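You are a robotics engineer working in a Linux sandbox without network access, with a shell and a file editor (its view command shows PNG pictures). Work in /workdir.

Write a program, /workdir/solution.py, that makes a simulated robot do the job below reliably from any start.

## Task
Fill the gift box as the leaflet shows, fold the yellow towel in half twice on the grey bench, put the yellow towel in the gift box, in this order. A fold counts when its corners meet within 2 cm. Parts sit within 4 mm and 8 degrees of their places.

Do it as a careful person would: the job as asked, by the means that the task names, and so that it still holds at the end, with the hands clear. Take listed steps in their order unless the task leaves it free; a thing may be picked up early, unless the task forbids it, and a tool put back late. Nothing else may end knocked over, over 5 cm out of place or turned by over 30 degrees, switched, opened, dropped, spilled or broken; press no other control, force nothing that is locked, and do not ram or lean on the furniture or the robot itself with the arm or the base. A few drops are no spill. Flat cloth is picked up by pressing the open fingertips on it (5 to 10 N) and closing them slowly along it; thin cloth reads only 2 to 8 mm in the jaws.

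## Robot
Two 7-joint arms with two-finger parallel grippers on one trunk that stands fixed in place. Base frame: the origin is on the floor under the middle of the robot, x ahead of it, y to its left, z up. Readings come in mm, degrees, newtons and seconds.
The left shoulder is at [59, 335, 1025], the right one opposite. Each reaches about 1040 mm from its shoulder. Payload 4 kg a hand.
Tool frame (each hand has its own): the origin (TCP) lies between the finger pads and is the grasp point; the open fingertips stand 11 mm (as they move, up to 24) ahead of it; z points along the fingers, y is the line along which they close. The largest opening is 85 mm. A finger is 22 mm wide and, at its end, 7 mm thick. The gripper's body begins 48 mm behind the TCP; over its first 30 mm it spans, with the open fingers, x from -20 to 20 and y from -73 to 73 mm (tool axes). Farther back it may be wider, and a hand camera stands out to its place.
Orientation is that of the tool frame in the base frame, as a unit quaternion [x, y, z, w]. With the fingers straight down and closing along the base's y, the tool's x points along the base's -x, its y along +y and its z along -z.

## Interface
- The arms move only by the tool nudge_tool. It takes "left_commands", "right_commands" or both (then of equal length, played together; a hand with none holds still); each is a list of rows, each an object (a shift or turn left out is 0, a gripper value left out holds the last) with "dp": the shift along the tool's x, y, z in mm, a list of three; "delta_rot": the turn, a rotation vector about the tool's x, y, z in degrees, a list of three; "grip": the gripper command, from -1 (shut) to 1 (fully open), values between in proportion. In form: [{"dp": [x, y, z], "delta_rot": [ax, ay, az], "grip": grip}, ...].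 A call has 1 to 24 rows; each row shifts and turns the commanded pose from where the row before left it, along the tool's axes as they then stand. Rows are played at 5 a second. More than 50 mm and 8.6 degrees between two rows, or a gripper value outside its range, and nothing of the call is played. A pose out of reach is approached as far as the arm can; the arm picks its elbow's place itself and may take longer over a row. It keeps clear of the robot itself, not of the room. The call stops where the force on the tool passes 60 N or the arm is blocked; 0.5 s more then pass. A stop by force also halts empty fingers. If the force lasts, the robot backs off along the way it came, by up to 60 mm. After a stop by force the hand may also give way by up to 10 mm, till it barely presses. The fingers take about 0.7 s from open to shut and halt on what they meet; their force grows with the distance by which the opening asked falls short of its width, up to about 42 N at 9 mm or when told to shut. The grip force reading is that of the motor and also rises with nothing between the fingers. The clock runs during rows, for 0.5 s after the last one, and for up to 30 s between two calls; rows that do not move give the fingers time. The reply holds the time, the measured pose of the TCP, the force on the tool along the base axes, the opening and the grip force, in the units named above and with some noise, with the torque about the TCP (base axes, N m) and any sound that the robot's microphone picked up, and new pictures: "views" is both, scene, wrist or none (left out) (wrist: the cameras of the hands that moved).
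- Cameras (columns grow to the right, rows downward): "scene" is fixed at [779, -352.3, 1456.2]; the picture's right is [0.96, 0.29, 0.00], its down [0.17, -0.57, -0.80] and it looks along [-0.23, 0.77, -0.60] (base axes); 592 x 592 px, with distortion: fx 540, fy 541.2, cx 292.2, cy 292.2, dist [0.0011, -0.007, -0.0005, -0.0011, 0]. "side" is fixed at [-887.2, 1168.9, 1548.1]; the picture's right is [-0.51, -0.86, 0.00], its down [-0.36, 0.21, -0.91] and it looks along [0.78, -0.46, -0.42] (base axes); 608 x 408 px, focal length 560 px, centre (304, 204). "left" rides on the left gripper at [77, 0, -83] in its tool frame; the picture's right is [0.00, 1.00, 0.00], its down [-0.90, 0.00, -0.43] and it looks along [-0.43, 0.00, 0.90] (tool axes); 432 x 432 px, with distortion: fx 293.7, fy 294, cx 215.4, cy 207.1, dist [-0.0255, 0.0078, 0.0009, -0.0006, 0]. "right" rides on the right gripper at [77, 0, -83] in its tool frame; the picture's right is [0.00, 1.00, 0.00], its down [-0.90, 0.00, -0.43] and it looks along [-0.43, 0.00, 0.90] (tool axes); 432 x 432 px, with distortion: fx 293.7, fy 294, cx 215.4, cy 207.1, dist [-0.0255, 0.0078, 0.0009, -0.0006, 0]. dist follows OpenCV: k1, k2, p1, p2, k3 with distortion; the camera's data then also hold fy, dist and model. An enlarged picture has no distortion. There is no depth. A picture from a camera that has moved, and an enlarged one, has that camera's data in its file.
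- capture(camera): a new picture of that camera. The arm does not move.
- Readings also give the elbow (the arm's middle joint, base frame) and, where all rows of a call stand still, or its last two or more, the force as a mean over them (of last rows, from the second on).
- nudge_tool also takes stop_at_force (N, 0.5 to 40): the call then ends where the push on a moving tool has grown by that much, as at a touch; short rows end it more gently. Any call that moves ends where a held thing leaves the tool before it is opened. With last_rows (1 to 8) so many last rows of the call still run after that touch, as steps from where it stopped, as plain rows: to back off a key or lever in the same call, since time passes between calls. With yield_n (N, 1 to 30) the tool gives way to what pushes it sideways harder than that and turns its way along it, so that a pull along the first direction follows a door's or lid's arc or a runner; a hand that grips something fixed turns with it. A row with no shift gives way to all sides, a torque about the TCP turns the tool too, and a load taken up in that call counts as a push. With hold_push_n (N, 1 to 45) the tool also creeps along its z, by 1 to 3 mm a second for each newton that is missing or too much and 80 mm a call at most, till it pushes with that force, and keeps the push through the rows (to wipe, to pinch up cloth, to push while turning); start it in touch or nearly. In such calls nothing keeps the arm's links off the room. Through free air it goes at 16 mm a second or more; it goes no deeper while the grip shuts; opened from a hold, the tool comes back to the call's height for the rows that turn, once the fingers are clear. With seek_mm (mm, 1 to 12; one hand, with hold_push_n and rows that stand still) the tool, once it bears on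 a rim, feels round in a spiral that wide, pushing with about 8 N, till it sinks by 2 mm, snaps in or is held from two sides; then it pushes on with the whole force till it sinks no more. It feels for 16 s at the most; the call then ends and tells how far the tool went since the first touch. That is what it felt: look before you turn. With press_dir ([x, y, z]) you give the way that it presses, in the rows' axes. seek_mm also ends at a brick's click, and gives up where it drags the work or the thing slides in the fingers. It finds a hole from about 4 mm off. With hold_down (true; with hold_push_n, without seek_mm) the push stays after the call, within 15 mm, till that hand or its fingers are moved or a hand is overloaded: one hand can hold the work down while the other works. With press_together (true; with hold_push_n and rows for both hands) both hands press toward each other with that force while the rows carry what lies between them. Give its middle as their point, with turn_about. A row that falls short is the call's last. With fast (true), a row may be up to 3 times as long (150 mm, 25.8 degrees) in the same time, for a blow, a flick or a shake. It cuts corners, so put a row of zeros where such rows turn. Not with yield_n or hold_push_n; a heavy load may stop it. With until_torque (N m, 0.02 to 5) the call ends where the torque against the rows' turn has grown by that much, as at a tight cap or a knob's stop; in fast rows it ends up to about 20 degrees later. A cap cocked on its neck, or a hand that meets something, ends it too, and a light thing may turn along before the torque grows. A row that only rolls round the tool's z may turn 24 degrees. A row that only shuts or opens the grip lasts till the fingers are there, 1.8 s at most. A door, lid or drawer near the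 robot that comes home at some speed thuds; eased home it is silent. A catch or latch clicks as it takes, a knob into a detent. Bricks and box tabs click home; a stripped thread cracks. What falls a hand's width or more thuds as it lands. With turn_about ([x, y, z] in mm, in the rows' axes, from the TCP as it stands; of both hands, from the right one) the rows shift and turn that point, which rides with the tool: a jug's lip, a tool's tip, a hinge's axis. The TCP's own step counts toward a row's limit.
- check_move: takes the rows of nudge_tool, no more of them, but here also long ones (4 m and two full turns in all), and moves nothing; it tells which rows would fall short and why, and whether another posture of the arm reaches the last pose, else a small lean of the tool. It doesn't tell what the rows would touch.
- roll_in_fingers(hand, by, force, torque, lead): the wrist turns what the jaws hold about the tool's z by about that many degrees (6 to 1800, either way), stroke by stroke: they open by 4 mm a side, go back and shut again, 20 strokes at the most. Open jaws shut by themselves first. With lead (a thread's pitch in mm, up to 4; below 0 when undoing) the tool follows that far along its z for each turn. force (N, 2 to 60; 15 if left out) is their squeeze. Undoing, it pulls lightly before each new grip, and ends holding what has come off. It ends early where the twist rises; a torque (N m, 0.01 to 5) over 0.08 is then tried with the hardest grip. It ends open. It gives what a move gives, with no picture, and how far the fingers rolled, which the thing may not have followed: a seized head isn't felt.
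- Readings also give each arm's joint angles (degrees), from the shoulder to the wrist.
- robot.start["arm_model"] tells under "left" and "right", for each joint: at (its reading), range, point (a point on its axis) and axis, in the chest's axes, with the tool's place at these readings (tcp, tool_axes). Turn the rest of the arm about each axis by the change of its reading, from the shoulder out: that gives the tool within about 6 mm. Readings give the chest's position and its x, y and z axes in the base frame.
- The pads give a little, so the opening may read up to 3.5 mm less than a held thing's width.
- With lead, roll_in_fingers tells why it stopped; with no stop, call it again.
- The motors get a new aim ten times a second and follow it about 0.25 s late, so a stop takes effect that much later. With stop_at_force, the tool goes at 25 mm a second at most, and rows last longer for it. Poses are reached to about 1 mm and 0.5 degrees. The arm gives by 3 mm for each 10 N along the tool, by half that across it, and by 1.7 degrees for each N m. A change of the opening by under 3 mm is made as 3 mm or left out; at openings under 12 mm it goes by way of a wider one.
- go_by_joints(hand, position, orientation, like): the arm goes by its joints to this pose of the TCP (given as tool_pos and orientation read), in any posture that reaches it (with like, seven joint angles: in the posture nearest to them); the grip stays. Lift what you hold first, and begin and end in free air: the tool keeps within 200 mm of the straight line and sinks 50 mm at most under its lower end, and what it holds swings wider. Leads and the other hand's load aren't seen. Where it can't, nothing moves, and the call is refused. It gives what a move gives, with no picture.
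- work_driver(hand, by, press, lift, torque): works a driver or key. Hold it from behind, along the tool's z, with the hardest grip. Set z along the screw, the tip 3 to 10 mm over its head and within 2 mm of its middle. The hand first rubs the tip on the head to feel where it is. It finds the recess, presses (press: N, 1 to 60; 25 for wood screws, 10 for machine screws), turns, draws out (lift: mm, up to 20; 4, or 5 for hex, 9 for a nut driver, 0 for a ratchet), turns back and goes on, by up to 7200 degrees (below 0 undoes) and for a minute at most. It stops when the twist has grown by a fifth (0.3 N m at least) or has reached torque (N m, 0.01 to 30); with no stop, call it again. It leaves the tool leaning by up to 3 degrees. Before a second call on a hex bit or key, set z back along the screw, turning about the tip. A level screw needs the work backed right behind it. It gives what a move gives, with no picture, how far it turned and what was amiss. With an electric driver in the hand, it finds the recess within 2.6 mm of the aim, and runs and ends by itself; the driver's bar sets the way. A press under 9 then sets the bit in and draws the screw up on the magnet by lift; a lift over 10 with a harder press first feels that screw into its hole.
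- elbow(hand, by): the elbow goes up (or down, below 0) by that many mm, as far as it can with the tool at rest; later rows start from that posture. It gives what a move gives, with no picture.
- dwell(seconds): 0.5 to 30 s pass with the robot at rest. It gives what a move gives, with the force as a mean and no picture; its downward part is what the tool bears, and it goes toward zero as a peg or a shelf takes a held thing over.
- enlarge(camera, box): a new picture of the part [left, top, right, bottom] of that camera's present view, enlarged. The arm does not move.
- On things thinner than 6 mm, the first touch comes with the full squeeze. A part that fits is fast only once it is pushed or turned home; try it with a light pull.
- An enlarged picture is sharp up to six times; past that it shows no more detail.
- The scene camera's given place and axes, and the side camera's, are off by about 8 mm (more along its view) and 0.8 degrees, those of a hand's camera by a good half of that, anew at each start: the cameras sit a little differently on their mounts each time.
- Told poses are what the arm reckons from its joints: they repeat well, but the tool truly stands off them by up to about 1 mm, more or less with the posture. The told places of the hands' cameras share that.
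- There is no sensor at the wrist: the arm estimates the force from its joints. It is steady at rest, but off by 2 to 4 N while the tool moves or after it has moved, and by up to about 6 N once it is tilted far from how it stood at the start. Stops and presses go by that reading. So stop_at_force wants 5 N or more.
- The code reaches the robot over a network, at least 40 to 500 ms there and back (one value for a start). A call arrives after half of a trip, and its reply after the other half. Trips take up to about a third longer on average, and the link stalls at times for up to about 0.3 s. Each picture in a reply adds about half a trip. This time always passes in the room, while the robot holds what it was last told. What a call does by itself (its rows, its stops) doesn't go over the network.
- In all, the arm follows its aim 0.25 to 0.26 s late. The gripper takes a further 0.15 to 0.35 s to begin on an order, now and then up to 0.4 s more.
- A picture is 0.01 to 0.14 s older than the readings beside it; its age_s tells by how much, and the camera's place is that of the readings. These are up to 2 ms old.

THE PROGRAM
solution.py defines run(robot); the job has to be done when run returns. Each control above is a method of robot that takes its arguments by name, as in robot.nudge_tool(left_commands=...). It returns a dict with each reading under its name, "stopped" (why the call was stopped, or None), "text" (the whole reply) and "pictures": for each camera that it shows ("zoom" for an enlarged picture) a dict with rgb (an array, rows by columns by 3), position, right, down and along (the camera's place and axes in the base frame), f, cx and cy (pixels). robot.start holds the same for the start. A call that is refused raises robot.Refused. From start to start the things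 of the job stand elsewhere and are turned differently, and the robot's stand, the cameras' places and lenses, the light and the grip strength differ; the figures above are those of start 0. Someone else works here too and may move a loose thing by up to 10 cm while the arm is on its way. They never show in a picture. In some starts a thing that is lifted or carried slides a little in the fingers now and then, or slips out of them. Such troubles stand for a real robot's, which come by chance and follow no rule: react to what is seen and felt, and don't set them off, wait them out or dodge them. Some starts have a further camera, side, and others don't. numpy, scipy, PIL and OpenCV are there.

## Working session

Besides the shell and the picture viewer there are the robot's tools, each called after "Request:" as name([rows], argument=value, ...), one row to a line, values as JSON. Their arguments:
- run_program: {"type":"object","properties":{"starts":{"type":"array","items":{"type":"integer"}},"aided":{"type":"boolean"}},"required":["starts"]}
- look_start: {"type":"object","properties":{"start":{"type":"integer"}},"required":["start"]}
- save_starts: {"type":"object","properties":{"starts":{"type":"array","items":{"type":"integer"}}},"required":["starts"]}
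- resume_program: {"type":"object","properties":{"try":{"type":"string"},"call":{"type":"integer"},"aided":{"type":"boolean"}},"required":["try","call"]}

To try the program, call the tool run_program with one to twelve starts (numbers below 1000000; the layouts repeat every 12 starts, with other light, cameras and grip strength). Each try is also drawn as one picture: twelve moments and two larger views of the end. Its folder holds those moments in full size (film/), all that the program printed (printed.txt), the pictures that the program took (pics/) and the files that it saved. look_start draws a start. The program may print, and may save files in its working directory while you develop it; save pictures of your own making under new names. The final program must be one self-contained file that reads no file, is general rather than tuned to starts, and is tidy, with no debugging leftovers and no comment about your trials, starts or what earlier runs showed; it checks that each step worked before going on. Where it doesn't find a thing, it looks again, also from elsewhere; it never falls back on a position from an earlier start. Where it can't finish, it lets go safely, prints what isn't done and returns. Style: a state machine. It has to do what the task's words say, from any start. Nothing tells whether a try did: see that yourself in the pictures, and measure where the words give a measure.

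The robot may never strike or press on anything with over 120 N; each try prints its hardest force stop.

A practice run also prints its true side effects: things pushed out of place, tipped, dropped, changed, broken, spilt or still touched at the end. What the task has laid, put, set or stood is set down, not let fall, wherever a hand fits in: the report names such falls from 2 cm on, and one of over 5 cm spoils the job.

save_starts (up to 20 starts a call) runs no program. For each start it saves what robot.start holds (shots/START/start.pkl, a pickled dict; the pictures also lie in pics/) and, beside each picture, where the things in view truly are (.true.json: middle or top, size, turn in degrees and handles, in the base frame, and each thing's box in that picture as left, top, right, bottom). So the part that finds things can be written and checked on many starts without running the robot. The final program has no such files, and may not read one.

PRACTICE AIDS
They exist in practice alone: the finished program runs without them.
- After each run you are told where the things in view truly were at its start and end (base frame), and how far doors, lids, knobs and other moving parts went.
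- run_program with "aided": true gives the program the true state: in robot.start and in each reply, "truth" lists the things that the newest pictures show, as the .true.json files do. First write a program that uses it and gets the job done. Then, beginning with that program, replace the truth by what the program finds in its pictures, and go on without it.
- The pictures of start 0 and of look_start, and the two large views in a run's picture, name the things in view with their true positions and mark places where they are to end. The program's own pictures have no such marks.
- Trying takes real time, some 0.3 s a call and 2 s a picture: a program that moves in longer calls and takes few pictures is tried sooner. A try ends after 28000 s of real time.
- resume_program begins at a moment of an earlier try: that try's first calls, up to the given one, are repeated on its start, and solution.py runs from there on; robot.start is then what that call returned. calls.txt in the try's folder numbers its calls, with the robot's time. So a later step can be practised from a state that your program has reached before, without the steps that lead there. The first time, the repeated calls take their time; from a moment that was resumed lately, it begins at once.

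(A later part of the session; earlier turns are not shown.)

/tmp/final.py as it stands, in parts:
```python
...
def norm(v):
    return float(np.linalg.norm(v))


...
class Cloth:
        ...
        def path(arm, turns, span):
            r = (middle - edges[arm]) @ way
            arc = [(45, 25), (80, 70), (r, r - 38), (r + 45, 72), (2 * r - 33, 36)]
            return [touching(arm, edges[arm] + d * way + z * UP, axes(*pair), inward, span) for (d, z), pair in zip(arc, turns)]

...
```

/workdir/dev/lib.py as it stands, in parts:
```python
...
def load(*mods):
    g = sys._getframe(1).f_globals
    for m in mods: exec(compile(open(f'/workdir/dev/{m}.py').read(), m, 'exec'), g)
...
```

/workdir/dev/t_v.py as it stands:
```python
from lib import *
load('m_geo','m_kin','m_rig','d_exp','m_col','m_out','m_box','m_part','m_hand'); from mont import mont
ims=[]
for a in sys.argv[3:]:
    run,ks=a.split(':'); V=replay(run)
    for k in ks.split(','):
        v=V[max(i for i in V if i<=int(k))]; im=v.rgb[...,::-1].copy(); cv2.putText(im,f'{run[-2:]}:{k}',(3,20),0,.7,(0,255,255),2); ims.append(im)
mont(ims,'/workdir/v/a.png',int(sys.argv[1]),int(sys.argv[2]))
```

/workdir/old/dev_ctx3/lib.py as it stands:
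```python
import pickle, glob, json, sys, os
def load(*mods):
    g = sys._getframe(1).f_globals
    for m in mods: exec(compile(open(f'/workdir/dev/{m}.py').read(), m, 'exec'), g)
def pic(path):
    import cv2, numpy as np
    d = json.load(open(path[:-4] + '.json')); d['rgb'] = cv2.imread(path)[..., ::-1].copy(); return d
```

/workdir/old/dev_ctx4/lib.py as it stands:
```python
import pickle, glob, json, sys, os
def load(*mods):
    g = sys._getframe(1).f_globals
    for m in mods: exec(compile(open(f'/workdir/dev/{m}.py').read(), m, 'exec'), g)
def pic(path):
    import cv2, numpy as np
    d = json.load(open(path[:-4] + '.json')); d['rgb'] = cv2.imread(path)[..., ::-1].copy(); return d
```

```bash
cd /workdir/dev; for a in 62:226:236 68:146:156 69:166:176; do IFS=: read s a b <<<$a; echo "== $s"; awk -v a=$a -v b=$b '{n=substr($1,2)+0} n>=a&&n<b' /workdir/runs/044_start$s/log.txt | grep -vE "captu|enlar|dwell" | cut -c1-200; done; python3 - <<'E'
import pickle,glob,numpy as np
log=pickle.load(open('/workdir/runs/044_start62/log.pkl','rb')); print(log[0][2]['arm_model']['left']['range'])
for run in sorted(glob.glob('/workdir/runs/036_start*')+glob.glob('/workdir/runs/04[34]_start*')):
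    log=pickle.load(open(run+'/log.pkl','rb')); out=[]; was=False
    for i,(n,k,r) in enumerate(log):
        if 'left_joint angles' in r:
            q=r['left_joint angles']; fl=q[5]<0
            if fl!=was: out.append(f"{i}{n[0]}{'-' if fl else '+'}{q[4]:.0f}")
            was=fl
    print(run[-11:],*out[:16])
E
```

```text
== 62
[227 317.5] SEEBOX 0.62 of 8 [0.0, 0.0, 0.0] -1.3
[227 317.5] SITS red [0.97, 0.85] [-0.2, -0.2, -2.4] 0.3
[227 317.5] STATE choose
[227 317.5] STATE take
[228 322.0]   . nudge  l[286.2, 609.0, 905.3] w41.2 F[-0.2, 0.5, -0.6] J[-8, 24, 58, 116, 154, -53, -150]   (7s)
[231 323.1] TAKE teal cost 0.7 tilt 0 down 32 open 41 edges 0.44 [-0.4, -0.6, 0.0] err[0.5,-0.1,0.0] tilt 0.0/0
[232 324.6]   . nudge  l[285.5, 606.4, 843.0] w41.2 F[0.0, 0.2, 0.7] J[-14, 31, 51, 121, 144, -44, -142]   (2s)
[235 328.3]   . nudge {'stop_at_force': 7} l[285.1, 606.5, 801.5] w41.2 F[-0.8, -0.1, 1.2] J[-19, 36, 45, 123, 137, -38, -136]   (4s)
== 68
[146 216.3]   . nudge  l[315.3, 578.0, 790.8] w52.8 F[1.7, 1.5, -1.5] J[-6, 70, -16, 122, -104, -87, -15]   (2s)
[147 218.0]   . nudge  l[315.9, 578.4, 880.7] w52.8 F[-0.3, 1.8, -2.4] J[-7, 56, -19, 126, -108, -89, -6]   (3s)
[147 218.0] STATE choose
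[147 218.0] STATE take
[148 222.3]   . nudge  l[315.5, 594.7, 898.7] w41.6 F[0.8, -0.5, 0.8] J[-83, 61, -87, 100, -126, -96, 152]   (7s)
[151 223.4] TAKE pink cost 1.8 tilt -15 down 32 open 42 edges 0.28 [-3.6, -3.5, 0.0] err[1.5,-4.1,-0.1] tilt 0.3/0
[152 225.3]   . nudge  l[310.6, 594.7, 836.3] w41.6 F[0.1, -0.8, 0.6] J[-82, 67, -82, 104, -120, -91, 149]   (2s)
[155 229.3]   . nudge {'stop_at_force': 7} l[310.8, 595.5, 793.5] w41.6 F[-0.1, -1.1, -0.2] J[-82, 70, -78, 106, -115, -86, 147]   (4s)
== 69
[166 229.7]   . nudge  l[688.6, 92.3, 902.3] w52.4 F[1.8, -0.6, -0.1] J[51, 50, 15, 102, -75, -45, 26]   (2s)
[168 230.8] SEEBOX 0.91 of 141 [0.1, 0.3, 0.0] 0.3
[168 230.8] SITS pink [0.95, 0.72] [-0.1, -0.3, 8.3] 3.1
[168 230.8] STATE choose
[168 230.8] STATE take
[169 237.9]   . nudge  l[255.0, 498.4, 881.7] w44.4 F[0.2, -1.0, -0.3] J[-69, 11, -32, 133, -171, -38, 143]   (10s)
[172 239.0] TAKE purple cost 7.2 tilt -90 down 20 open 44 edges 0.61 [0.9, -0.4, 0.0] err[0.3,0.2,0.0] tilt 90.0/90
[173 240.7]   . nudge  l[254.2, 496.3, 813.6] w44.4 F[0.9, 1.0, 1.8] J[-61, 23, -26, 138, -154, -23, 126]   (2s)
[[-175.0, 175.0], [-126.0, 126.0], [-175.0, 175.0], [2.0, 145.0], [-175.0, 175.0], [-117.0, 117.0], [-175.0, 175.0]]
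036_start24
036_start26 217g-55 232n+42
036_start28
036_start29 228n-8 236n+-33 273n-62 286n+52 293n-60 295n+54 297g-63 298n+26
036_start32 138g--63 150g+-1 518n-73 519n+76
036_start33 145g--57 152g+-29 503n-48 505n+12
043_start49
043_start51
043_start54
043_start55
043_start58 144n-14 156n+14
043_start59
044_start60
044_start62 213g-47 249g+19
044_start64
044_start65 133n-20 135n+17
044_start68 137g--65 176n+25
044_start69 142g--60 186g+-1
```

```bash
cd /workdir/dev; for s in 60 64 65 69 62; do echo "== $s"; f=/workdir/runs/044_start$s/log.txt; n=$(grep -n "LANE" $f | head -1 | cut -d: -f1); tail -n +$n $f | grep -E "LANE|TIPS|PINCH|TAUT|TROUBLE|NEAR|GAP|OBLONG|INSIDE" | sed -E 's/ \[\[.*\]\]$//; s/, /,/g' | cut -c1-170; done
```

```text
== 60
[315 512.5] LANE -10.0 [-202.1,178.9]
[318 518.7] NEAR None
[318 518.7] TIPS (-23,332 f0.8 d452 c2[2,-8,12]) (46,342 f0.9 d438 c2[-67,-19,12]) (72,120 f5.9 d242 c0[-31,-9,0])
[322 529.7] PINCH left w 3.4 [-4.0,307.0,12.0] lean 0.6 c2[-6,-1,10] 60.0
[330 542.8] TIPS (-88,64 f1.3 d310 c0[57,-21,-1]) (-28,42 f0.0 d254 c0[-3,1,-1])
[334 554.3] PINCH right w 7.2 [-36.0,63.0,0.0] lean 21.8 c0[7,-10,16] 60.0
[338 566.5] TAUT 311.6 421.7 stopped 2.7 6.8
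[345 580.7] TIPS (-158,178 f0.5 d329 c1[0,1,-1])
[351 590.4] NEAR None
[351 590.4] TIPS (-158,179 f0.4 d421 c1[0,1,-1]) (157,186 f1.4 d280 c3[-20,19,-1]) (199,280 f2.6 d366 c3[-62,-75,-1]) (-212,253 f4.4 d505 c2[4,36,19])
[355 601.6] PINCH left w 3.4 [-151.0,193.0,3.0] lean 0.3 c1[-6,-12,14] 60.0
[363 615.4] TIPS (20,-2 f0.2 d207 c3[-1,1,0]) (63,26 f2.4 d191 c3[-43,-27,0])
[367 624.8] PINCH right w 3.4 [33.0,19.0,2.0] lean 11.7 c3[-2,-13,3] 60.0
[370 635.2] TAUT 351.8 454.0 None 3.4 3.4
[376 650.4] TIPS (-142,60 f0.3 d345 c2[-1,1,-1]) (91,117 f0.4 d146 c0[-3,3,1])
[382 660.4] NEAR None
[382 660.4] TIPS (-142,62 f0.4 d353 c2[-1,0,-1]) (88,115 f0.4 d232 c0[-2,1,0]) (221,275 f1.9 d363 c3[-7,0,0]) (-216,291 f7.5 d530 c1[83,-11,28]) (-204,310 f7.6 d535 c1[71
[386 676.2] PINCH left w 4.2 [-137.0,78.0,3.0] lean 0.2 c2[-4,-15,17] 60.0
[392 687.4] TIPS (-48,21 f0.9 d263 c0[97,19,-1]) (51,39 f7.7 d202 c0[-2,0,-1])
[396 697.4] PINCH right w 4.9 [-24.0,41.0,4.0] lean 17.6 c0[71,-4,-1] 60.0
[400 712.9] TAUT 256.6 451.1 None 4.2 4.2
[406 727.3] TIPS (-178,104 f0.0 d361 c1[1,1,-1])
[412 737.2] NEAR None
[412 737.2] TIPS (-178,104 f0.1 d400 c1[1,0,-1]) (181,195 f4.5 d288 c0[-4,1,6]) (192,215 f5.7 d307 c0[-16,-19,6])
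[416 748.9] PINCH left w 3.4 [-169.0,119.0,3.0] lean 0.4 c1[-6,-9,14] 60.0
[424 762.0] TIPS (9,16 f0.2 d219 c3[0,1,-1])
[428 771.5] PINCH right w 4.6 [25.0,38.0,2.0] lean 14.5 c3[0,-13,4] 60.0
[432 783.5] TAUT 335.3 455.2 None 3.4 4.6
[438 797.6] TIPS (-148,63 f0.2 d350 c2[0,0,0]) (96,134 f0.7 d132 c0[-3,2,2])
[444 806.5] NEAR None
[448 817.2] PINCH left w 7.6 [-41.0,220.0,6.0] lean 0.5 c1[-80,41,25] 60.0
[452 826.1] TIPS (-57,32 f0.5 d274 c2[-2,1,-1]) (29,19 f0.2 d207 c3[-1,1,-1])
[454 828.1] TIPS (40,130 f0.2 d262 c3[-2,2,0])
[456 829.9] TIPS 
[456 829.9] TROUBLE take_ends no end of the towel lies free
[464 846.9] NEAR None
[464 846.9] TIPS (-13,22 f0.1 d238 c2[0,2,-1]) (-100,189 f1.3 d385 c1[32,18,0]) (-93,62 f1.7 d314 c2[80,-38,-1]) (69,148 f3.8 d264 c3[-2,-3,0])
[468 858.7] PINCH left w 4.2 [-17.0,39.0,3.0] lean 0.3 c2[6,-17,13] 60.0
[476 872.4] TIPS (25,79 f3.0 d238 c3[-2,0,7])
[480 885.2] PINCH right w 4.9 [21.0,98.0,-0.0] lean 24.6 c3[3,-14,8] 60.0
[484 896.9] TAUT 283.8 373.5 stopped 4.2 4.6
[491 910.2] TIPS (188,115 f1.3 d181 c0[-4,2,3])
[497 920.1] NEAR None
[497 920.1] TIPS (188,114 f1.1 d222 c0[-4,2,3]) (199,206 f3.2 d300 c0[-15,-89,3])
[501 932.1] PINCH left w 4.2 [180.0,185.0,3.0] lean 0.4 c0[5,-60,17] 60.0
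[507 944.4] TIPS (17,14 f1.0 d212 c2[-3,2,-1])
[511 955.9] PINCH right w 6.1 [8.0,31.0,0.0] lean 14.5 c2[6,-16,7] 60.0
== 64
[442 631.1] LANE -62.4 [-237.5,102.6]
[445 636.8] NEAR None
[445 636.8] TIPS (39,296 f0.6 d385 c2[-64,-23,6]) (-28,278 f1.3 d387 c2[3,-5,6]) (61,70 f6.1 d194 c0[-29,-6,-1]) (76,101 f7.1 d213 c0[-44,-38,-1]) (74,201 f10.7 d294 c1[-
[449 645.5] PINCH left w 4.0 [26.0,268.0,17.0] lean 0.4 c2[-53,21,3] 60.0
[457 659.2] TIPS (-155,52 f3.9 d317 c0[15,-3,12])
[461 669.0] PINCH right w 4.0 [-134.0,77.0,4.0] lean 31.4 c0[8,-17,9] 60.0
[465 681.7] TAUT 300.5 452.4 None 4.0 4.0
[471 693.7] TIPS (-209,134 f0.5 d333 c1[0,3,-1]) (-55,115 f0.7 d208 c3[-2,2,-1])
[476 704.2] PINCH left w 4.0 [-43.0,146.0,2.0] lean 14.5 c3[7,-6,2] 37.9
[479 712.1] TAUT 212.6 238.6 stopped 3.5 3.5
[487 728.5] NEAR
[494 738.7] NEAR
[500 758.7] PINCH left w 3.5 [-189.0,40.0,3.0] lean 2.6 c2[-7,-1,11] 47.8
[500 758.7] PINCH right w 3.2 [62.0,44.0,2.0] lean 10.5 c1[8,0,4] 47.8
[516 780.8] GAP1 worst 14
[519 786.7] OBLONG [-220.8,43.4,0.0] -3.7 [279.3,215.4] [287.4,217.7] 0.960
[525 799.4] PINCH left w 7.7 [39.0,215.0,5.0] lean 7.0 c1[-12,-169,26] 42.8
[525 799.4] PINCH right w 7.2 [24.0,46.0,3.0] lean 21.7 c0[7,-12,0] 42.8
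[528 807.5] GAP2 worst 25
[531 813.0] OBLONG [-234.1,40.4,0.0] -3.1 [148.5,220.9] [150.5,225.2] 0.950
[539 825.2] OBLONG [-67.4,-38.3,0.0] 0.4 [147.9,225.6] [151.2,230.5] 0.939
[543 831.7] OBLONG [-68.7,-40.1,0.0] -0.4 [150.9,229.7] [154.7,232.8] 0.937
[543 831.7] TIPS (75,185 f1.3 d279 c2[-135,-194,3]) (-41,191 f6.9 d319 c2[-19,-199,3]) (-65,167 f9.6 d314 c2[5,-176,3])
[547 841.5] PINCH left w 8.3 [59.0,160.0,11.0] lean 0.5 c2[-113,-163,-1] 60.0
[551 852.0] TIPS (-85,85 f0.1 d277 c3[0,2,2])
[553 853.6] TIPS 
[553 853.6] TROUBLE take_ends no end of the towel lies free
[561 868.3] NEAR None
[561 868.3] TIPS (-70,232 f2.1 d367 c0[16,-62,-1]) (-129,184 f2.2 d366 c0[75,-15,-1]) (8,94 f2.3 d229 c1[-31,71,1]) (-160,70 f4.8 d328 c3[87,17,-1])
[565 877.5] PINCH left w 8.3 [-61.0,200.0,16.0] lean 0.1 c0[5,-33,-14] 60.0
[569 888.0] TIPS (-8,90 f0.4 d234 c3[1,2,3])
[571 889.7] TIPS (-22,174 f0.7 d300 c3[1,5,-1])
[575 906.3] PINCH right w 4.0 [-41.0,191.0,-0.0] lean 50.2 c2[-4,10,3] 60.0
[578 914.6] TAUT 190.0 249.6 stopped 7.7 3.5
[585 928.2] TIPS (-103,151 f2.2 d285 c1[2,0,8]) (-63,148 f10.4 d258 c2[-3,-1,-1])
[590 938.6] PINCH left w 4.8 [-82.0,178.0,4.0] lean 14.7 c1[3,-4,16] 60.0
[594 954.8] TAUT 227.4 456.4 None 4.5 3.5
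[600 967.1] TIPS (-215,57 f0.7 d367 c2[0,4,0]) (-80,93 f0.1 d238 c0[0,2,-1])
[605 976.7] PINCH left w 3.5 [-67.0,123.0,2.0] lean 14.7 c0[5,-5,1] 60.0
[608 983.7] TAUT 237.6 249.8 stopped 3.5 3.2
[616 999.1] NEAR
[622 1020.4] PINCH left w 4.0 [-227.0,56.0,3.0] lean 2.7 c1[-9,0,3] 51.5
[622 1020.4] PINCH right w 3.2 [26.0,29.0,2.0] lean 11.6 c2[7,-2,8] 51.5
[638 1041.6] GAP1 worst 10
[641 1046.9] OBLONG [-224.9,43.1,0.0] -2.3 [283.2,211.0] [288.0,213.0] 0.973
== 65
[342 444.4] LANE 20.5 [-196.7,220.5]
[346 452.6] NEAR None
[346 452.6] TIPS (141,347 f0.3 d429 c2[-68,-24,9]) (71,330 f0.9 d427 c2[1,-7,9]) (160,121 f8.2 d227 c0[-32,-8,0]) (175,149 f9.5 d248 c0[-46,-37,0]) (174,253 f10.4 d339 c1
[350 460.0] PINCH left w 0.0 [128.0,318.0,16.0] lean 0.6 c2[-43,31,13] 60.0
[352 464.3] TROUBLE take_ends the fingers did not get hold of the towel
[354 466.8] NEAR None
[354 466.8] TIPS (62,324 f0.6 d425 c2[2,-7,10]) (91,60 f1.9 d208 c3[-2,5,16]) (158,103 f6.1 d214 c0[-25,-5,0]) (173,140 f7.3 d241 c0[-40,-42,0]) (168,234 f8.1 d322 c1[-48
[358 474.6] PINCH left w 3.6 [80.0,298.0,14.0] lean 0.3 c2[-3,4,-5] 60.0
[366 485.5] TIPS 
[366 485.5] TROUBLE take_ends no end of the towel lies free
[374 500.2] NEAR None
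[374 500.2] TIPS (91,77 f0.7 d217 c3[-2,1,-1]) (-48,229 f2.4 d397 c2[67,-28,65]) (113,226 f7.0 d324 c1[1,-7,4]) (24,250 f7.6 d376 c2[-5,-50,65]) (-40,37 f10.7 d286 c0[78,
[378 510.7] PINCH left w 3.6 [79.0,87.0,3.0] lean 0.5 c3[15,-9,3] 60.0
[386 522.4] TIPS 
[386 522.4] TROUBLE take_ends no end of the towel lies free
[394 537.0] NEAR None
[394 537.0] TIPS (-119,58 f0.2 d357 c2[44,-9,8]) (98,231 f2.3 d333 c3[-97,-24,48]) (-86,223 f2.7 d417 c0[2,-2,8])
[398 549.2] PINCH left w 4.8 [-104.0,64.0,3.0] lean 0.6 c2[15,2,5] 60.0
[406 560.8] TIPS (32,32 f0.1 d229 c0[-2,0,0])
[410 571.6] PINCH right w 4.4 [27.0,50.0,1.0] lean 16.3 c0[3,-15,18] 60.0
[414 583.4] TAUT 321.2 456.1 None 4.0 4.4
[420 596.4] TIPS (75,94 f0.9 d187 c3[-2,1,-1])
[425 605.9] PINCH left w 4.4 [78.0,127.0,2.0] lean 28.2 c3[3,-1,1] 31.9
[428 616.1] TAUT 190.0 235.3 stopped 4.4 4.4
[436 632.0] NEAR
[443 642.8] NEAR
[449 663.2] PINCH left w 4.0 [-105.0,47.0,3.0] lean 2.7 c2[-14,-1,3] 45.7
[449 663.2] PINCH right w 4.4 [145.0,40.0,5.0] lean 6.6 c1[10,-2,0] 45.7
[465 684.4] GAP1 worst 10
[468 689.4] OBLONG [-128.1,45.8,0.0] -1.2 [282.1,209.5] [288.7,213.0] 0.965
[474 700.8] PINCH left w 6.8 [129.0,229.0,4.0] lean 7.2 c0[-4,-182,2] 45.5
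[474 700.8] PINCH right w 6.8 [122.0,57.0,5.0] lean 21.5 c0[4,-10,1] 45.5
[477 708.0] GAP2 worst 16
[480 713.8] OBLONG [-139.3,45.0,0.0] -1.5 [145.2,210.3] [146.8,213.2] 0.967
[488 727.2] OBLONG [51.3,-36.8,0.0] -0.0 [144.7,217.1] [150.4,219.4] 0.944
[500 753.9] GAP3 worst 14
[503 758.5] INSIDE True [77.1,110.5]
[503 758.5] OBLONG [-76.7,-107.4,0.0] -0.8 [146.2,217.3] [148.7,219.7] 0.953
== 69
[399 552.5] LANE 3.2 [-146.8,185.9]
[403 559.6] NEAR None
[403 559.6] TIPS (44,64 f1.3 d226 c3[0,1,-1]) (134,102 f2.9 d214 c0[-33,3,-1]) (111,342 f3.0 d426 c2[-56,-21,-1]) (56,321 f5.9 d419 c2[-1,0,-1])
[407 573.1] PINCH left w 4.4 [44.0,80.0,3.0] lean 0.1 c3[0,-18,6] 60.0
[415 584.2] TIPS (102,38 f0.5 d183 c1[0,1,2])
[419 595.5] PINCH right w 4.0 [94.0,56.0,0.0] lean 14.5 c1[10,-11,13] 60.0
[423 607.2] TAUT 334.7 455.9 None 4.0 3.6
[429 620.0] TIPS (49,76 f0.4 d209 c2[-1,1,-1])
[434 631.6] PINCH left w 3.6 [51.0,109.0,3.0] lean 28.2 c2[4,-2,1] 44.3
[437 639.9] TAUT 208.9 238.5 stopped 3.2 3.2
[445 656.7] NEAR
[452 666.0] NEAR
[458 682.6] PINCH left w 4.0 [-125.0,40.0,2.0] lean 2.2 c3[-11,-1,6] 43.2
[458 682.6] PINCH right w 4.4 [121.0,35.0,5.0] lean 6.6 c0[12,-2,1] 43.2
[474 704.1] GAP1 worst 19
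[477 709.4] OBLONG [-156.0,60.9,0.0] -3.9 [289.1,205.5] [334.1,222.4] 0.817
[477 709.4] TIPS (144,253 f0.9 d339 c1[-3,-200,-4]) (-149,259 f1.5 d472 c2[13,-205,-4]) (-144,49 f2.2 d362 c3[1,1,0]) (123,41 f5.4 d176 c0[3,0,-4]) (140,57 f5.4 d181 c1[2
[481 717.8] PINCH left w 7.2 [127.0,227.0,6.0] lean 0.4 c1[19,-166,-3] 60.0
[485 727.6] TIPS (-62,40 f3.0 d291 c3[5,-2,9])
[489 738.2] PINCH right w 3.6 [-40.0,63.0,5.0] lean 22.3 c3[2,-7,12] 60.0
[490 740.0] NEARHANDS [46,32,21,8,4,3,4,1,22,46,45,43,41,40,38]
[499 762.3] TAUT 190.0 320.5 stopped 7.2 3.6
[506 775.1] TIPS (63,141 f0.4 d220 c0[0,1,1])
[511 785.9] PINCH left w 3.2 [73.0,175.0,2.0] lean 27.9 c0[-2,0,5] 54.0
[514 795.6] TAUT 190.0 257.2 stopped 3.2 3.2
[522 812.5] NEAR None
[522 812.5] TIPS (180,260 f0.5 d346 c2[7,-87,-1]) (127,123 f0.6 d232 c3[-3,-2,-1]) (-142,151 f0.6 d401 c0[1,-1,-1]) (188,173 f5.1 d268 c2[-2,0,-1]) (192,196 f6.6 d289 c2[
[526 820.8] PINCH left w 3.6 [160.0,243.0,10.0] lean 0.4 c2[31,-60,-7] 60.0
[532 832.9] TIPS (-42,51 f0.5 d278 c0[-1,1,-1])
[536 842.0] PINCH right w 6.0 [-33.0,75.0,3.0] lean 23.6 c0[5,-10,1] 60.0
[540 856.8] TAUT 232.9 402.7 stopped 2.8 4.8
[547 870.6] TIPS (-102,77 f0.3 d326 c1[0,1,-1])
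[553 879.9] NEAR None
[553 879.9] TIPS (-102,77 f0.6 d336 c1[0,1,-1]) (246,262 f8.2 d354 c0[-7,-1,8])
[557 895.1] PINCH left w 4.8 [-99.0,94.0,3.0] lean 0.4 c1[-2,-12,15] 60.0
[565 907.8] TIPS (92,16 f5.3 d178 c3[0,-4,12])
[569 925.3] PINCH right w 4.8 [82.0,34.0,0.0] lean 10.2 c3[13,-19,11] 60.0
[572 935.6] TAUT 350.6 451.4 None 4.4 4.4
[578 949.0] TIPS (-119,82 f0.3 d328 c2[1,0,0]) (81,90 f0.0 d180 c0[0,1,-1])
[583 960.9] PINCH left w 4.0 [82.0,122.0,1.0] lean 40.1 c0[4,-2,2] 37.3
== 62
[393 608.5] LANE -10.0 [-236.0,176.9]
[396 614.2] NEAR None
[396 614.2] TIPS (-10,332 f0.9 d447 c2[-57,-25,9]) (-127,175 f2.3 d395 c1[107,31,-2]) (-69,312 f2.4 d456 c2[3,-5,9]) (14,100 f3.6 d256 c0[-30,-5,0]) (-14,95 f18.5 d270 c0
[400 623.8] PINCH left w 3.2 [-23.0,302.0,17.0] lean 0.4 c2[-45,17,3] 60.0
[409 637.6] TIPS (31,-2 f1.1 d199 c0[-1,3,-1])
[413 648.9] PINCH right w 4.8 [28.0,18.0,1.0] lean 10.7 c0[2,-13,18] 60.0
[416 658.3] TAUT 354.9 453.8 None 2.8 4.8
[422 670.0] TIPS (-105,75 f0.2 d310 c1[-1,2,-1]) (30,111 f0.5 d186 c3[-1,2,-1])
[427 680.9] PINCH left w 4.0 [34.0,145.0,3.0] lean 28.1 c3[1,0,0] 45.8
[430 689.8] TAUT 190.8 233.6 stopped 4.0 4.4
[438 707.2] NEAR None
[438 707.2] TIPS (130,41 f0.2 d173 c1[-2,1,-1]) (145,281 f1.6 d365 c0[-39,-139,4]) (-142,139 f1.9 d386 c3[2,7,-1]) (-111,295 f4.9 d464 c3[-30,-149,-1]) (-97,301 f5.5 d461
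[442 717.0] PINCH left w 4.0 [120.0,54.0,3.0] lean 0.5 c1[7,-6,14] 37.4
[450 729.4] TIPS (79,15 f0.4 d176 c3[-1,2,4])
[454 740.7] PINCH right w 4.0 [71.0,32.0,1.0] lean 11.5 c3[8,-9,14] 60.0
[457 750.4] TAUT 351.2 455.0 None 3.6 4.0
[463 762.7] TIPS (-159,68 f0.2 d359 c2[0,2,0]) (38,54 f0.2 d224 c0[-2,1,2])
[468 772.8] PINCH left w 4.0 [45.0,82.0,3.0] lean 14.8 c0[2,-2,10] 16.9
[471 780.4] TAUT 214.3 240.2 stopped 2.8 3.6
[479 796.9] NEAR
[486 806.2] NEAR
[492 826.4] PINCH left w 6.4 [-137.0,41.0,3.0] lean 2.6 c1[-12,-1,2] 45.3
[492 826.4] PINCH right w 4.0 [112.0,42.0,2.0] lean 8.6 c2[8,-1,0] 45.3
[508 849.1] GAP1 worst 15
[511 854.9] OBLONG [-162.3,49.4,0.0] 0.2 [283.9,209.8] [292.0,214.6] 0.955
[517 867.8] PINCH left w 8.8 [91.0,238.0,5.0] lean 7.2 c3[2,-173,11] 45.5
[517 867.8] PINCH right w 6.4 [90.0,66.0,4.0] lean 21.6 c3[3,-1,12] 45.5
[520 875.5] GAP2 worst 22
[523 882.2] OBLONG [-161.4,49.8,0.0] 0.6 [141.7,208.8] [148.8,213.2] 0.937
[531 896.2] OBLONG [6.4,-34.2,0.0] -0.9 [142.1,214.5] [151.6,220.5] 0.915
[543 924.4] GAP3 worst 19
[546 928.8] INSIDE True [79.3,109.8]
[546 928.8] OBLONG [-72.4,-108.5,0.0] 1.5 [142.2,211.7] [149.5,215.6] 0.928
```

```bash
cd /workdir/dev; for s in 64 62 69 65; do echo "== $s"; grep -E "TOOK|HEM|CORNER|LOW|GAP|EDGES" /workdir/runs/044_start$s/log.txt | sed -E 's/, /,/g' | cut -c1-175 | head -22; done
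```

```text
== 64
[500 758.7] TOOK [-202.4,24.9,4.0] [76.9,28.2,4.0] [[76,121,12],[70,44,6],[-196,39,14],[-185,98,9]]
[505 769.5] CORNER left [([-214.8,42.9],0.9,[168.0,180.0],'c3[-3,6,-1]')]
[505 769.5] HEM [[-214.8,42.9],[64.7,25.8]] [[57,26,3],[73,269,182],[-194,274,193],[-218,49,3]]
[507 772.0] CORNER left [([-215.7,44.1],1.3,[124.0,118.0],'c3[-2,4,-1]')]
[507 772.0] HEM [[-215.7,44.1],[63.7,25.9]] [[57,26,3],[61,139,105],[-203,170,114],[-218,49,3]]
[509 774.3] CORNER left [([-216.2,44.1],0.9,[112.0,66.0],'c3[-2,4,-1]')]
[510 774.3] CORNER right [([58.6,24.3],0.1,[86.0,92.0],'c0[-2,2,-1]')]
[510 774.3] HEM [[-218.4,44.3],[60.9,24.1]] [[57,26,3],[56,95,60],[-209,126,68],[-218,49,3]]
[512 776.3] CORNER left [([-216.6,44.4],1.2,[108.0,38.0],'c3[-1,4,-1]')]
[513 776.3] CORNER right [([57.8,24.9],1.1,[28.0,128.0],'c0[-1,1,-1]')]
[513 776.3] HEM [[-219.0,44.5],[60.3,24.7]] [[57,26,3],[49,63,37],[-214,96,45],[-218,49,3]]
[514 777.8] LOW [-211.0,79.0,22.0] [39.0,49.0,23.0] [[57,26,3],[47,47,28],[-218,80,35],[-218,47,3]]
[516 780.8] GAP1 worst 14 [[57,26,4],[49,35,11],[-218,62,17],[-218,48,3]]
[519 786.7] EDGES [-222.5,43.6,0.0] [58.2,26.5,0.0] [74.8,236.6,0.0] [[57,26,4],[49,35,11],[-218,62,17],[-218,48,3]]
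[525 799.4] TOOK [[30,34,3],[28,46,31],[-216,66,17],[-216,51,3]]
[526 803.3] LOW [-172.0,227.0,32.0] [-177.0,54.0,29.0] [[-171,43,26],[-167,53,55],[-222,66,17],[-222,51,3]]
[528 807.5] GAP2 worst 25 [[-215,42,23],[-232,53,19],[-223,66,10],[-223,51,3]]
[622 1020.4] TOOK [-242.3,42.1,4.0] [39.3,12.6,4.0] [[-210,136,9],[-236,56,6],[33,27,10],[63,138,10]]
[627 1030.8] CORNER left [([-217.8,45.1],0.2,[168.0,148.0],'c0[-2,3,-1]')]
[627 1030.8] HEM [[-217.8,45.1],[61.9,33.1]] [[-220,48,3],[-197,271,184],[74,265,183],[58,32,6]]
[629 1033.6] CORNER left [([-218.7,45.3],0.2,[118.0,110.0],'c0[-1,3,-1]')]
[629 1033.6] HEM [[-218.7,45.3],[61.0,32.5]] [[-220,48,3],[-213,172,104],[58,143,106],[58,32,6]]
== 62
[492 826.4] TOOK [-151.2,26.5,4.0] [126.6,26.0,4.0] [[-132,109,16],[-149,39,5],[120,42,2],[132,134,9]]
[497 837.7] CORNER left [([-154.0,53.8],0.1,[154.0,160.0],'c0[-2,3,2]')]
[497 837.7] HEM [[-154.0,53.8],[126.0,55.0]] [[-156,57,6],[-147,272,183],[122,273,177],[121,54,8]]
[499 840.7] CORNER left [([-154.9,54.6],0.2,[116.0,122.0],'c0[-1,2,2]')]
[499 840.7] HEM [[-154.9,54.6],[125.1,55.7]] [[-156,57,6],[-157,180,105],[113,172,100],[121,54,8]]
[501 842.9] CORNER left [([-155.6,55.0],0.1,[110.0,80.0],'c0[0,2,2]')]
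[502 842.9] CORNER right [([126.7,51.3],0.7,[90.0,84.0],'c3[-6,2,4]')]
[502 842.9] HEM [[-154.5,55.0],[125.5,51.3]] [[-156,57,6],[-158,138,59],[112,125,54],[121,54,8]]
[504 844.4] CORNER left [([-156.2,55.6],0.2,[108.0,44.0],'c0[1,1,2]')]
[505 844.4] CORNER right [([127.0,52.4],0.9,[38.0,122.0],'c3[-6,1,4]')]
[505 844.4] HEM [[-154.6,55.6],[125.4,52.4]] [[-155,56,6],[-158,107,36],[111,92,31],[121,54,8]]
[506 845.8] LOW [-148.0,90.0,22.0] [101.0,75.0,22.0] [[-155,52,6],[-161,90,26],[110,75,21],[122,54,8]]
[508 849.1] GAP1 worst 15 [[-155,52,6],[-164,56,9],[108,48,8],[122,54,7]]
[511 854.9] EDGES [-166.9,50.1,0.0] [124.2,46.6,0.0] [124.0,260.4,0.0] [[-155,52,6],[-164,56,9],[108,48,8],[122,54,7]]
[517 867.8] TOOK [[-153,53,6],[-162,58,9],[90,54,17],[93,65,16]]
[518 871.6] LOW [-120.0,238.0,31.0] [-123.0,62.0,28.0] [[-158,54,5],[-167,59,9],[-118,48,39],[-118,59,39]]
[520 875.5] GAP2 worst 22 [[-158,54,5],[-167,59,8],[-158,49,16],[-145,56,22]]
[543 924.4] GAP3 worst 19 [[206,88,10],[198,102,12],[204,92,17],[216,96,26]] [[-69.0,-104.0,5.0],[-79.0,-91.0,7.0],[-71.0,-101.0,12.0],[-61.0,-95.0,21.0]]
== 69
[458 682.6] TOOK [-140.1,25.5,4.0] [135.3,18.0,4.0] [[134,34,6],[142,137,5],[-117,121,8],[-136,39,8]]
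[463 693.1] CORNER left [([-137.7,52.2],0.5,[158.0,132.0],'c2[1,3,-1]')]
[463 693.1] HEM [[-137.7,52.2],[142.3,52.2]] [[141,271,180],[141,54,3],[-136,55,3],[-131,273,186]]
[465 695.5] CORNER left [([-137.8,52.2],0.1,[122.0,104.0],'c2[1,3,-1]')]
[465 695.5] HEM [[-137.8,52.2],[142.2,51.3]] [[134,166,101],[141,54,3],[-136,55,3],[-136,178,106]]
[467 697.0] CORNER left [([-138.1,52.3],0.1,[114.0,74.0],'c2[2,3,-1]')]
[468 697.0] CORNER right [([143.3,52.8],0.2,[88.0,114.0],'c1[-3,1,-1]')]
[468 697.0] HEM [[-137.4,52.3],[142.6,52.8]] [[132,119,56],[141,54,3],[-136,55,3],[-139,135,60]]
[470 698.7] CORNER left [([-138.2,53.0],0.1,[110.0,38.0],'c2[2,2,-1]')]
[471 698.7] CORNER right [([143.1,52.8],1.9,[28.0,124.0],'c1[-2,1,-1]')]
[471 698.7] HEM [[-137.5,53.0],[142.5,52.8]] [[132,91,32],[141,54,3],[-136,55,3],[-139,104,38]]
[472 700.7] LOW [-130.0,88.0,22.0] [117.0,75.0,23.0] [[130,73,24],[141,54,3],[-137,54,3],[-141,87,28]]
[474 704.1] GAP1 worst 19 [[126,42,3],[141,53,3],[-136,54,3],[-143,50,7]]
== 65
[449 663.2] TOOK [-119.2,31.1,4.0] [159.2,24.6,4.0] [[124,55,9],[154,39,5],[-119,46,6],[-131,109,3]]
[454 673.4] CORNER left [([-119.5,38.9],1.2,[148.0,148.0],'c3[-2,8,-1]')]
[454 673.4] HEM [[-119.5,38.9],[160.5,36.8]] [[154,43,5],[155,271,178],[-119,272,185],[-122,47,3]]
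[456 676.7] CORNER left [([-120.2,42.4],1.4,[114.0,106.0],'c3[-1,5,-1]')]
[456 676.7] HEM [[-120.2,42.4],[159.8,39.9]] [[154,43,5],[152,150,100],[-123,166,102],[-122,47,3]]
[458 678.2] CORNER left [([-119.9,43.3],1.4,[110.0,52.0],'c3[-2,4,-1]')]
[459 678.2] CORNER right [([156.9,43.7],0.4,[82.0,94.0],'c0[-3,-1,1]')]
[459 678.2] HEM [[-121.5,43.3],[158.5,43.7]] [[154,43,5],[148,107,54],[-125,124,59],[-122,47,3]]
[461 680.3] CORNER left [([-120.2,44.1],1.1,[104.0,40.0],'c3[-1,3,-1]')]
[462 680.3] CORNER right [([157.4,44.0],0.4,[32.0,118.0],'c0[-3,-1,1]')]
[462 680.3] HEM [[-121.4,44.1],[158.6,44.0]] [[154,43,5],[145,82,31],[-129,95,36],[-122,47,3]]
[463 681.5] LOW [-114.0,77.0,22.0] [135.0,67.0,22.0] [[154,43,5],[145,65,22],[-129,78,26],[-122,47,3]]
[465 684.4] GAP1 worst 10 [[154,43,4],[144,40,8],[-129,51,10],[-122,46,3]]
[468 689.4] EDGES [-131.2,45.0,0.0] [155.3,38.2,0.0] [161.6,250.4,0.0] [[154,43,4],[144,40,8],[-129,51,10],[-122,46,3]]
[474 700.8] TOOK [[125,46,6],[124,46,27],[-125,54,10],[-119,49,3]]
[475 704.6] LOW [-86.0,230.0,30.0] [-87.0,56.0,29.0] [[-83,46,28],[-81,44,50],[-136,53,10],[-129,47,3]]
[477 708.0] GAP2 worst 16 [[-123,47,28],[-137,46,16],[-138,52,8],[-131,48,3]]
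[500 753.9] GAP3 worst 14 [[284,92,26],[269,92,19],[270,94,12],[281,85,7]] [[-62.0,-99.0,22.0],[-76.0,-97.0,15.0],[-75.0,-95.0,8.0],[-66.0,-106.0,3.0]]
```

```bash
cd /workdir/dev; python3 t_v.py 4 380 044_start64:519,531 044_start62:511,523 044_start69:477 044_start65:468,366,386
```

```text
(no output)
```

View /workdir/v/a.png

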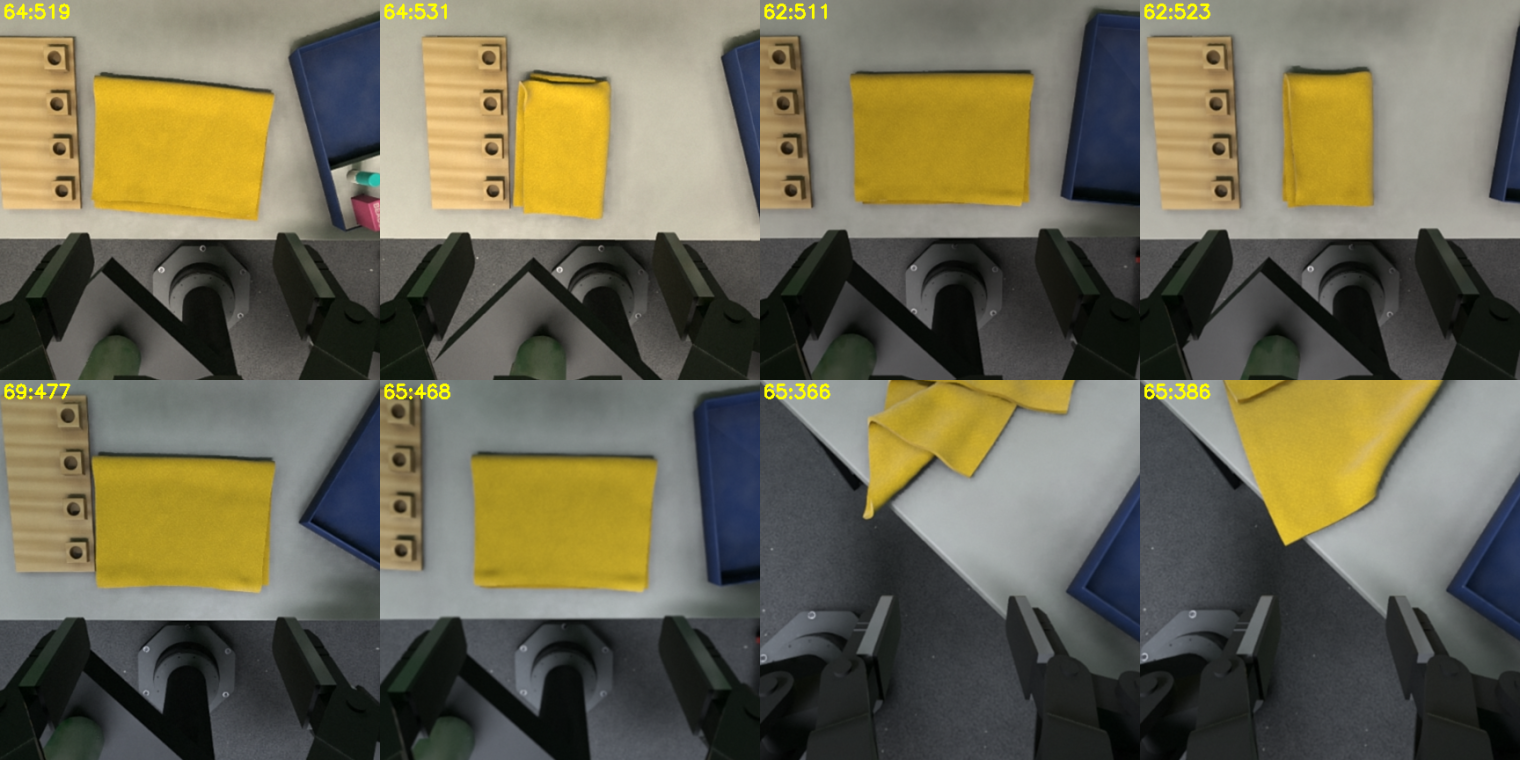

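```bash
cd /workdir/dev; cat > t_bite.py <<'E'
import glob,re,os,numpy as np
rows=[]
def arrs(s): return [np.array(eval(x)) for x in re.findall(r'\[\[.*?\]\]',s)]
for f in sorted(glob.glob('/workdir/runs/0[2-9]*/log.txt')):
    hems=[];W={}
    for l in open(f):
        if ' PINCH ' in l: W[l.split()[3]]=float(l.split()[5])
        if ' TOOK ' in l: hems=[]
        if ' HEM ' in l and len(arrs(l))==2: hems.append(arrs(l))
        if ' LOW ' in l and len(hems)==4: low=[np.array(eval(x)) for x in re.findall(r'\[[^\[\]]*\]',l)[1:3]]
        if ' GAP1 ' in l and len(hems)==4:
            C=arrs(l)[0]; C0=hems[0][1]; lower=np.argsort(C0[:,2])[:2]; upper=np.argsort(C0[:,2])[2:]
            lower=lower[np.argsort(C0[lower,0])]; upper=upper[np.argsort(C0[upper,0])]
            m=hems[2][0]; ax=(C[lower[1]]-C[lower[0]])[:2]; ax=ax/np.linalg.norm(ax); ay=np.array([-ax[1],ax[0]])
            r=[os.path.basename(os.path.dirname(f))]
            for i in (0,1):
                g=low[i][:2]; u=C[upper[i]][:2]; lo=C[lower[i]][:2]
                r+=[C0[lower[i],1],m[i,1],(g-u)@ay,(u-g)@ax,(u-lo)@ax,(u-lo)@ay,W['left' if i==0 else 'right']]
            rows.append(r+[m[:,0].mean()]); hems=[]
print('run            | yTrue yMeas bite side  dx  dy  w | right ... | lane')
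for r in rows: print(f'{r[0]:14s}',*[f'{x:5.0f}' if i%7!=6 else f'{x:4.1f} |' for i,x in enumerate(r[1:])])
A=np.array([r[1:] for r in rows if int(r[0][:3])>=int(os.environ.get('FROM',34))])
for o,n in((0,'left'),(7,'right')):
    for nm,X in (('own',[A[:,o+1]]),('both',[A[:,1],A[:,8]]),('true',[A[:,0],A[:,7]])):
        X=np.column_stack([np.ones(len(A))]+[x-48 for x in X]); c=np.linalg.lstsq(X,A[:,o+2],rcond=None)[0]; print(n,nm,c.round(2),'sd',A[:,o+2].std().round(1),'->',(A[:,o+2]-X@c).std().round(1))
E
python3 t_bite.py
```

```text
Traceback (most recent call last):
  File "/workdir/dev/t_bite.py", line 7, in <module>
    if ' PINCH ' in l: W[l.split()[3]]=float(l.split()[5])
                                       ~~~~~^^^^^^^^^^^^^^
ValueError: could not convert string to float: 'R[124,31,2]w5.9'
```

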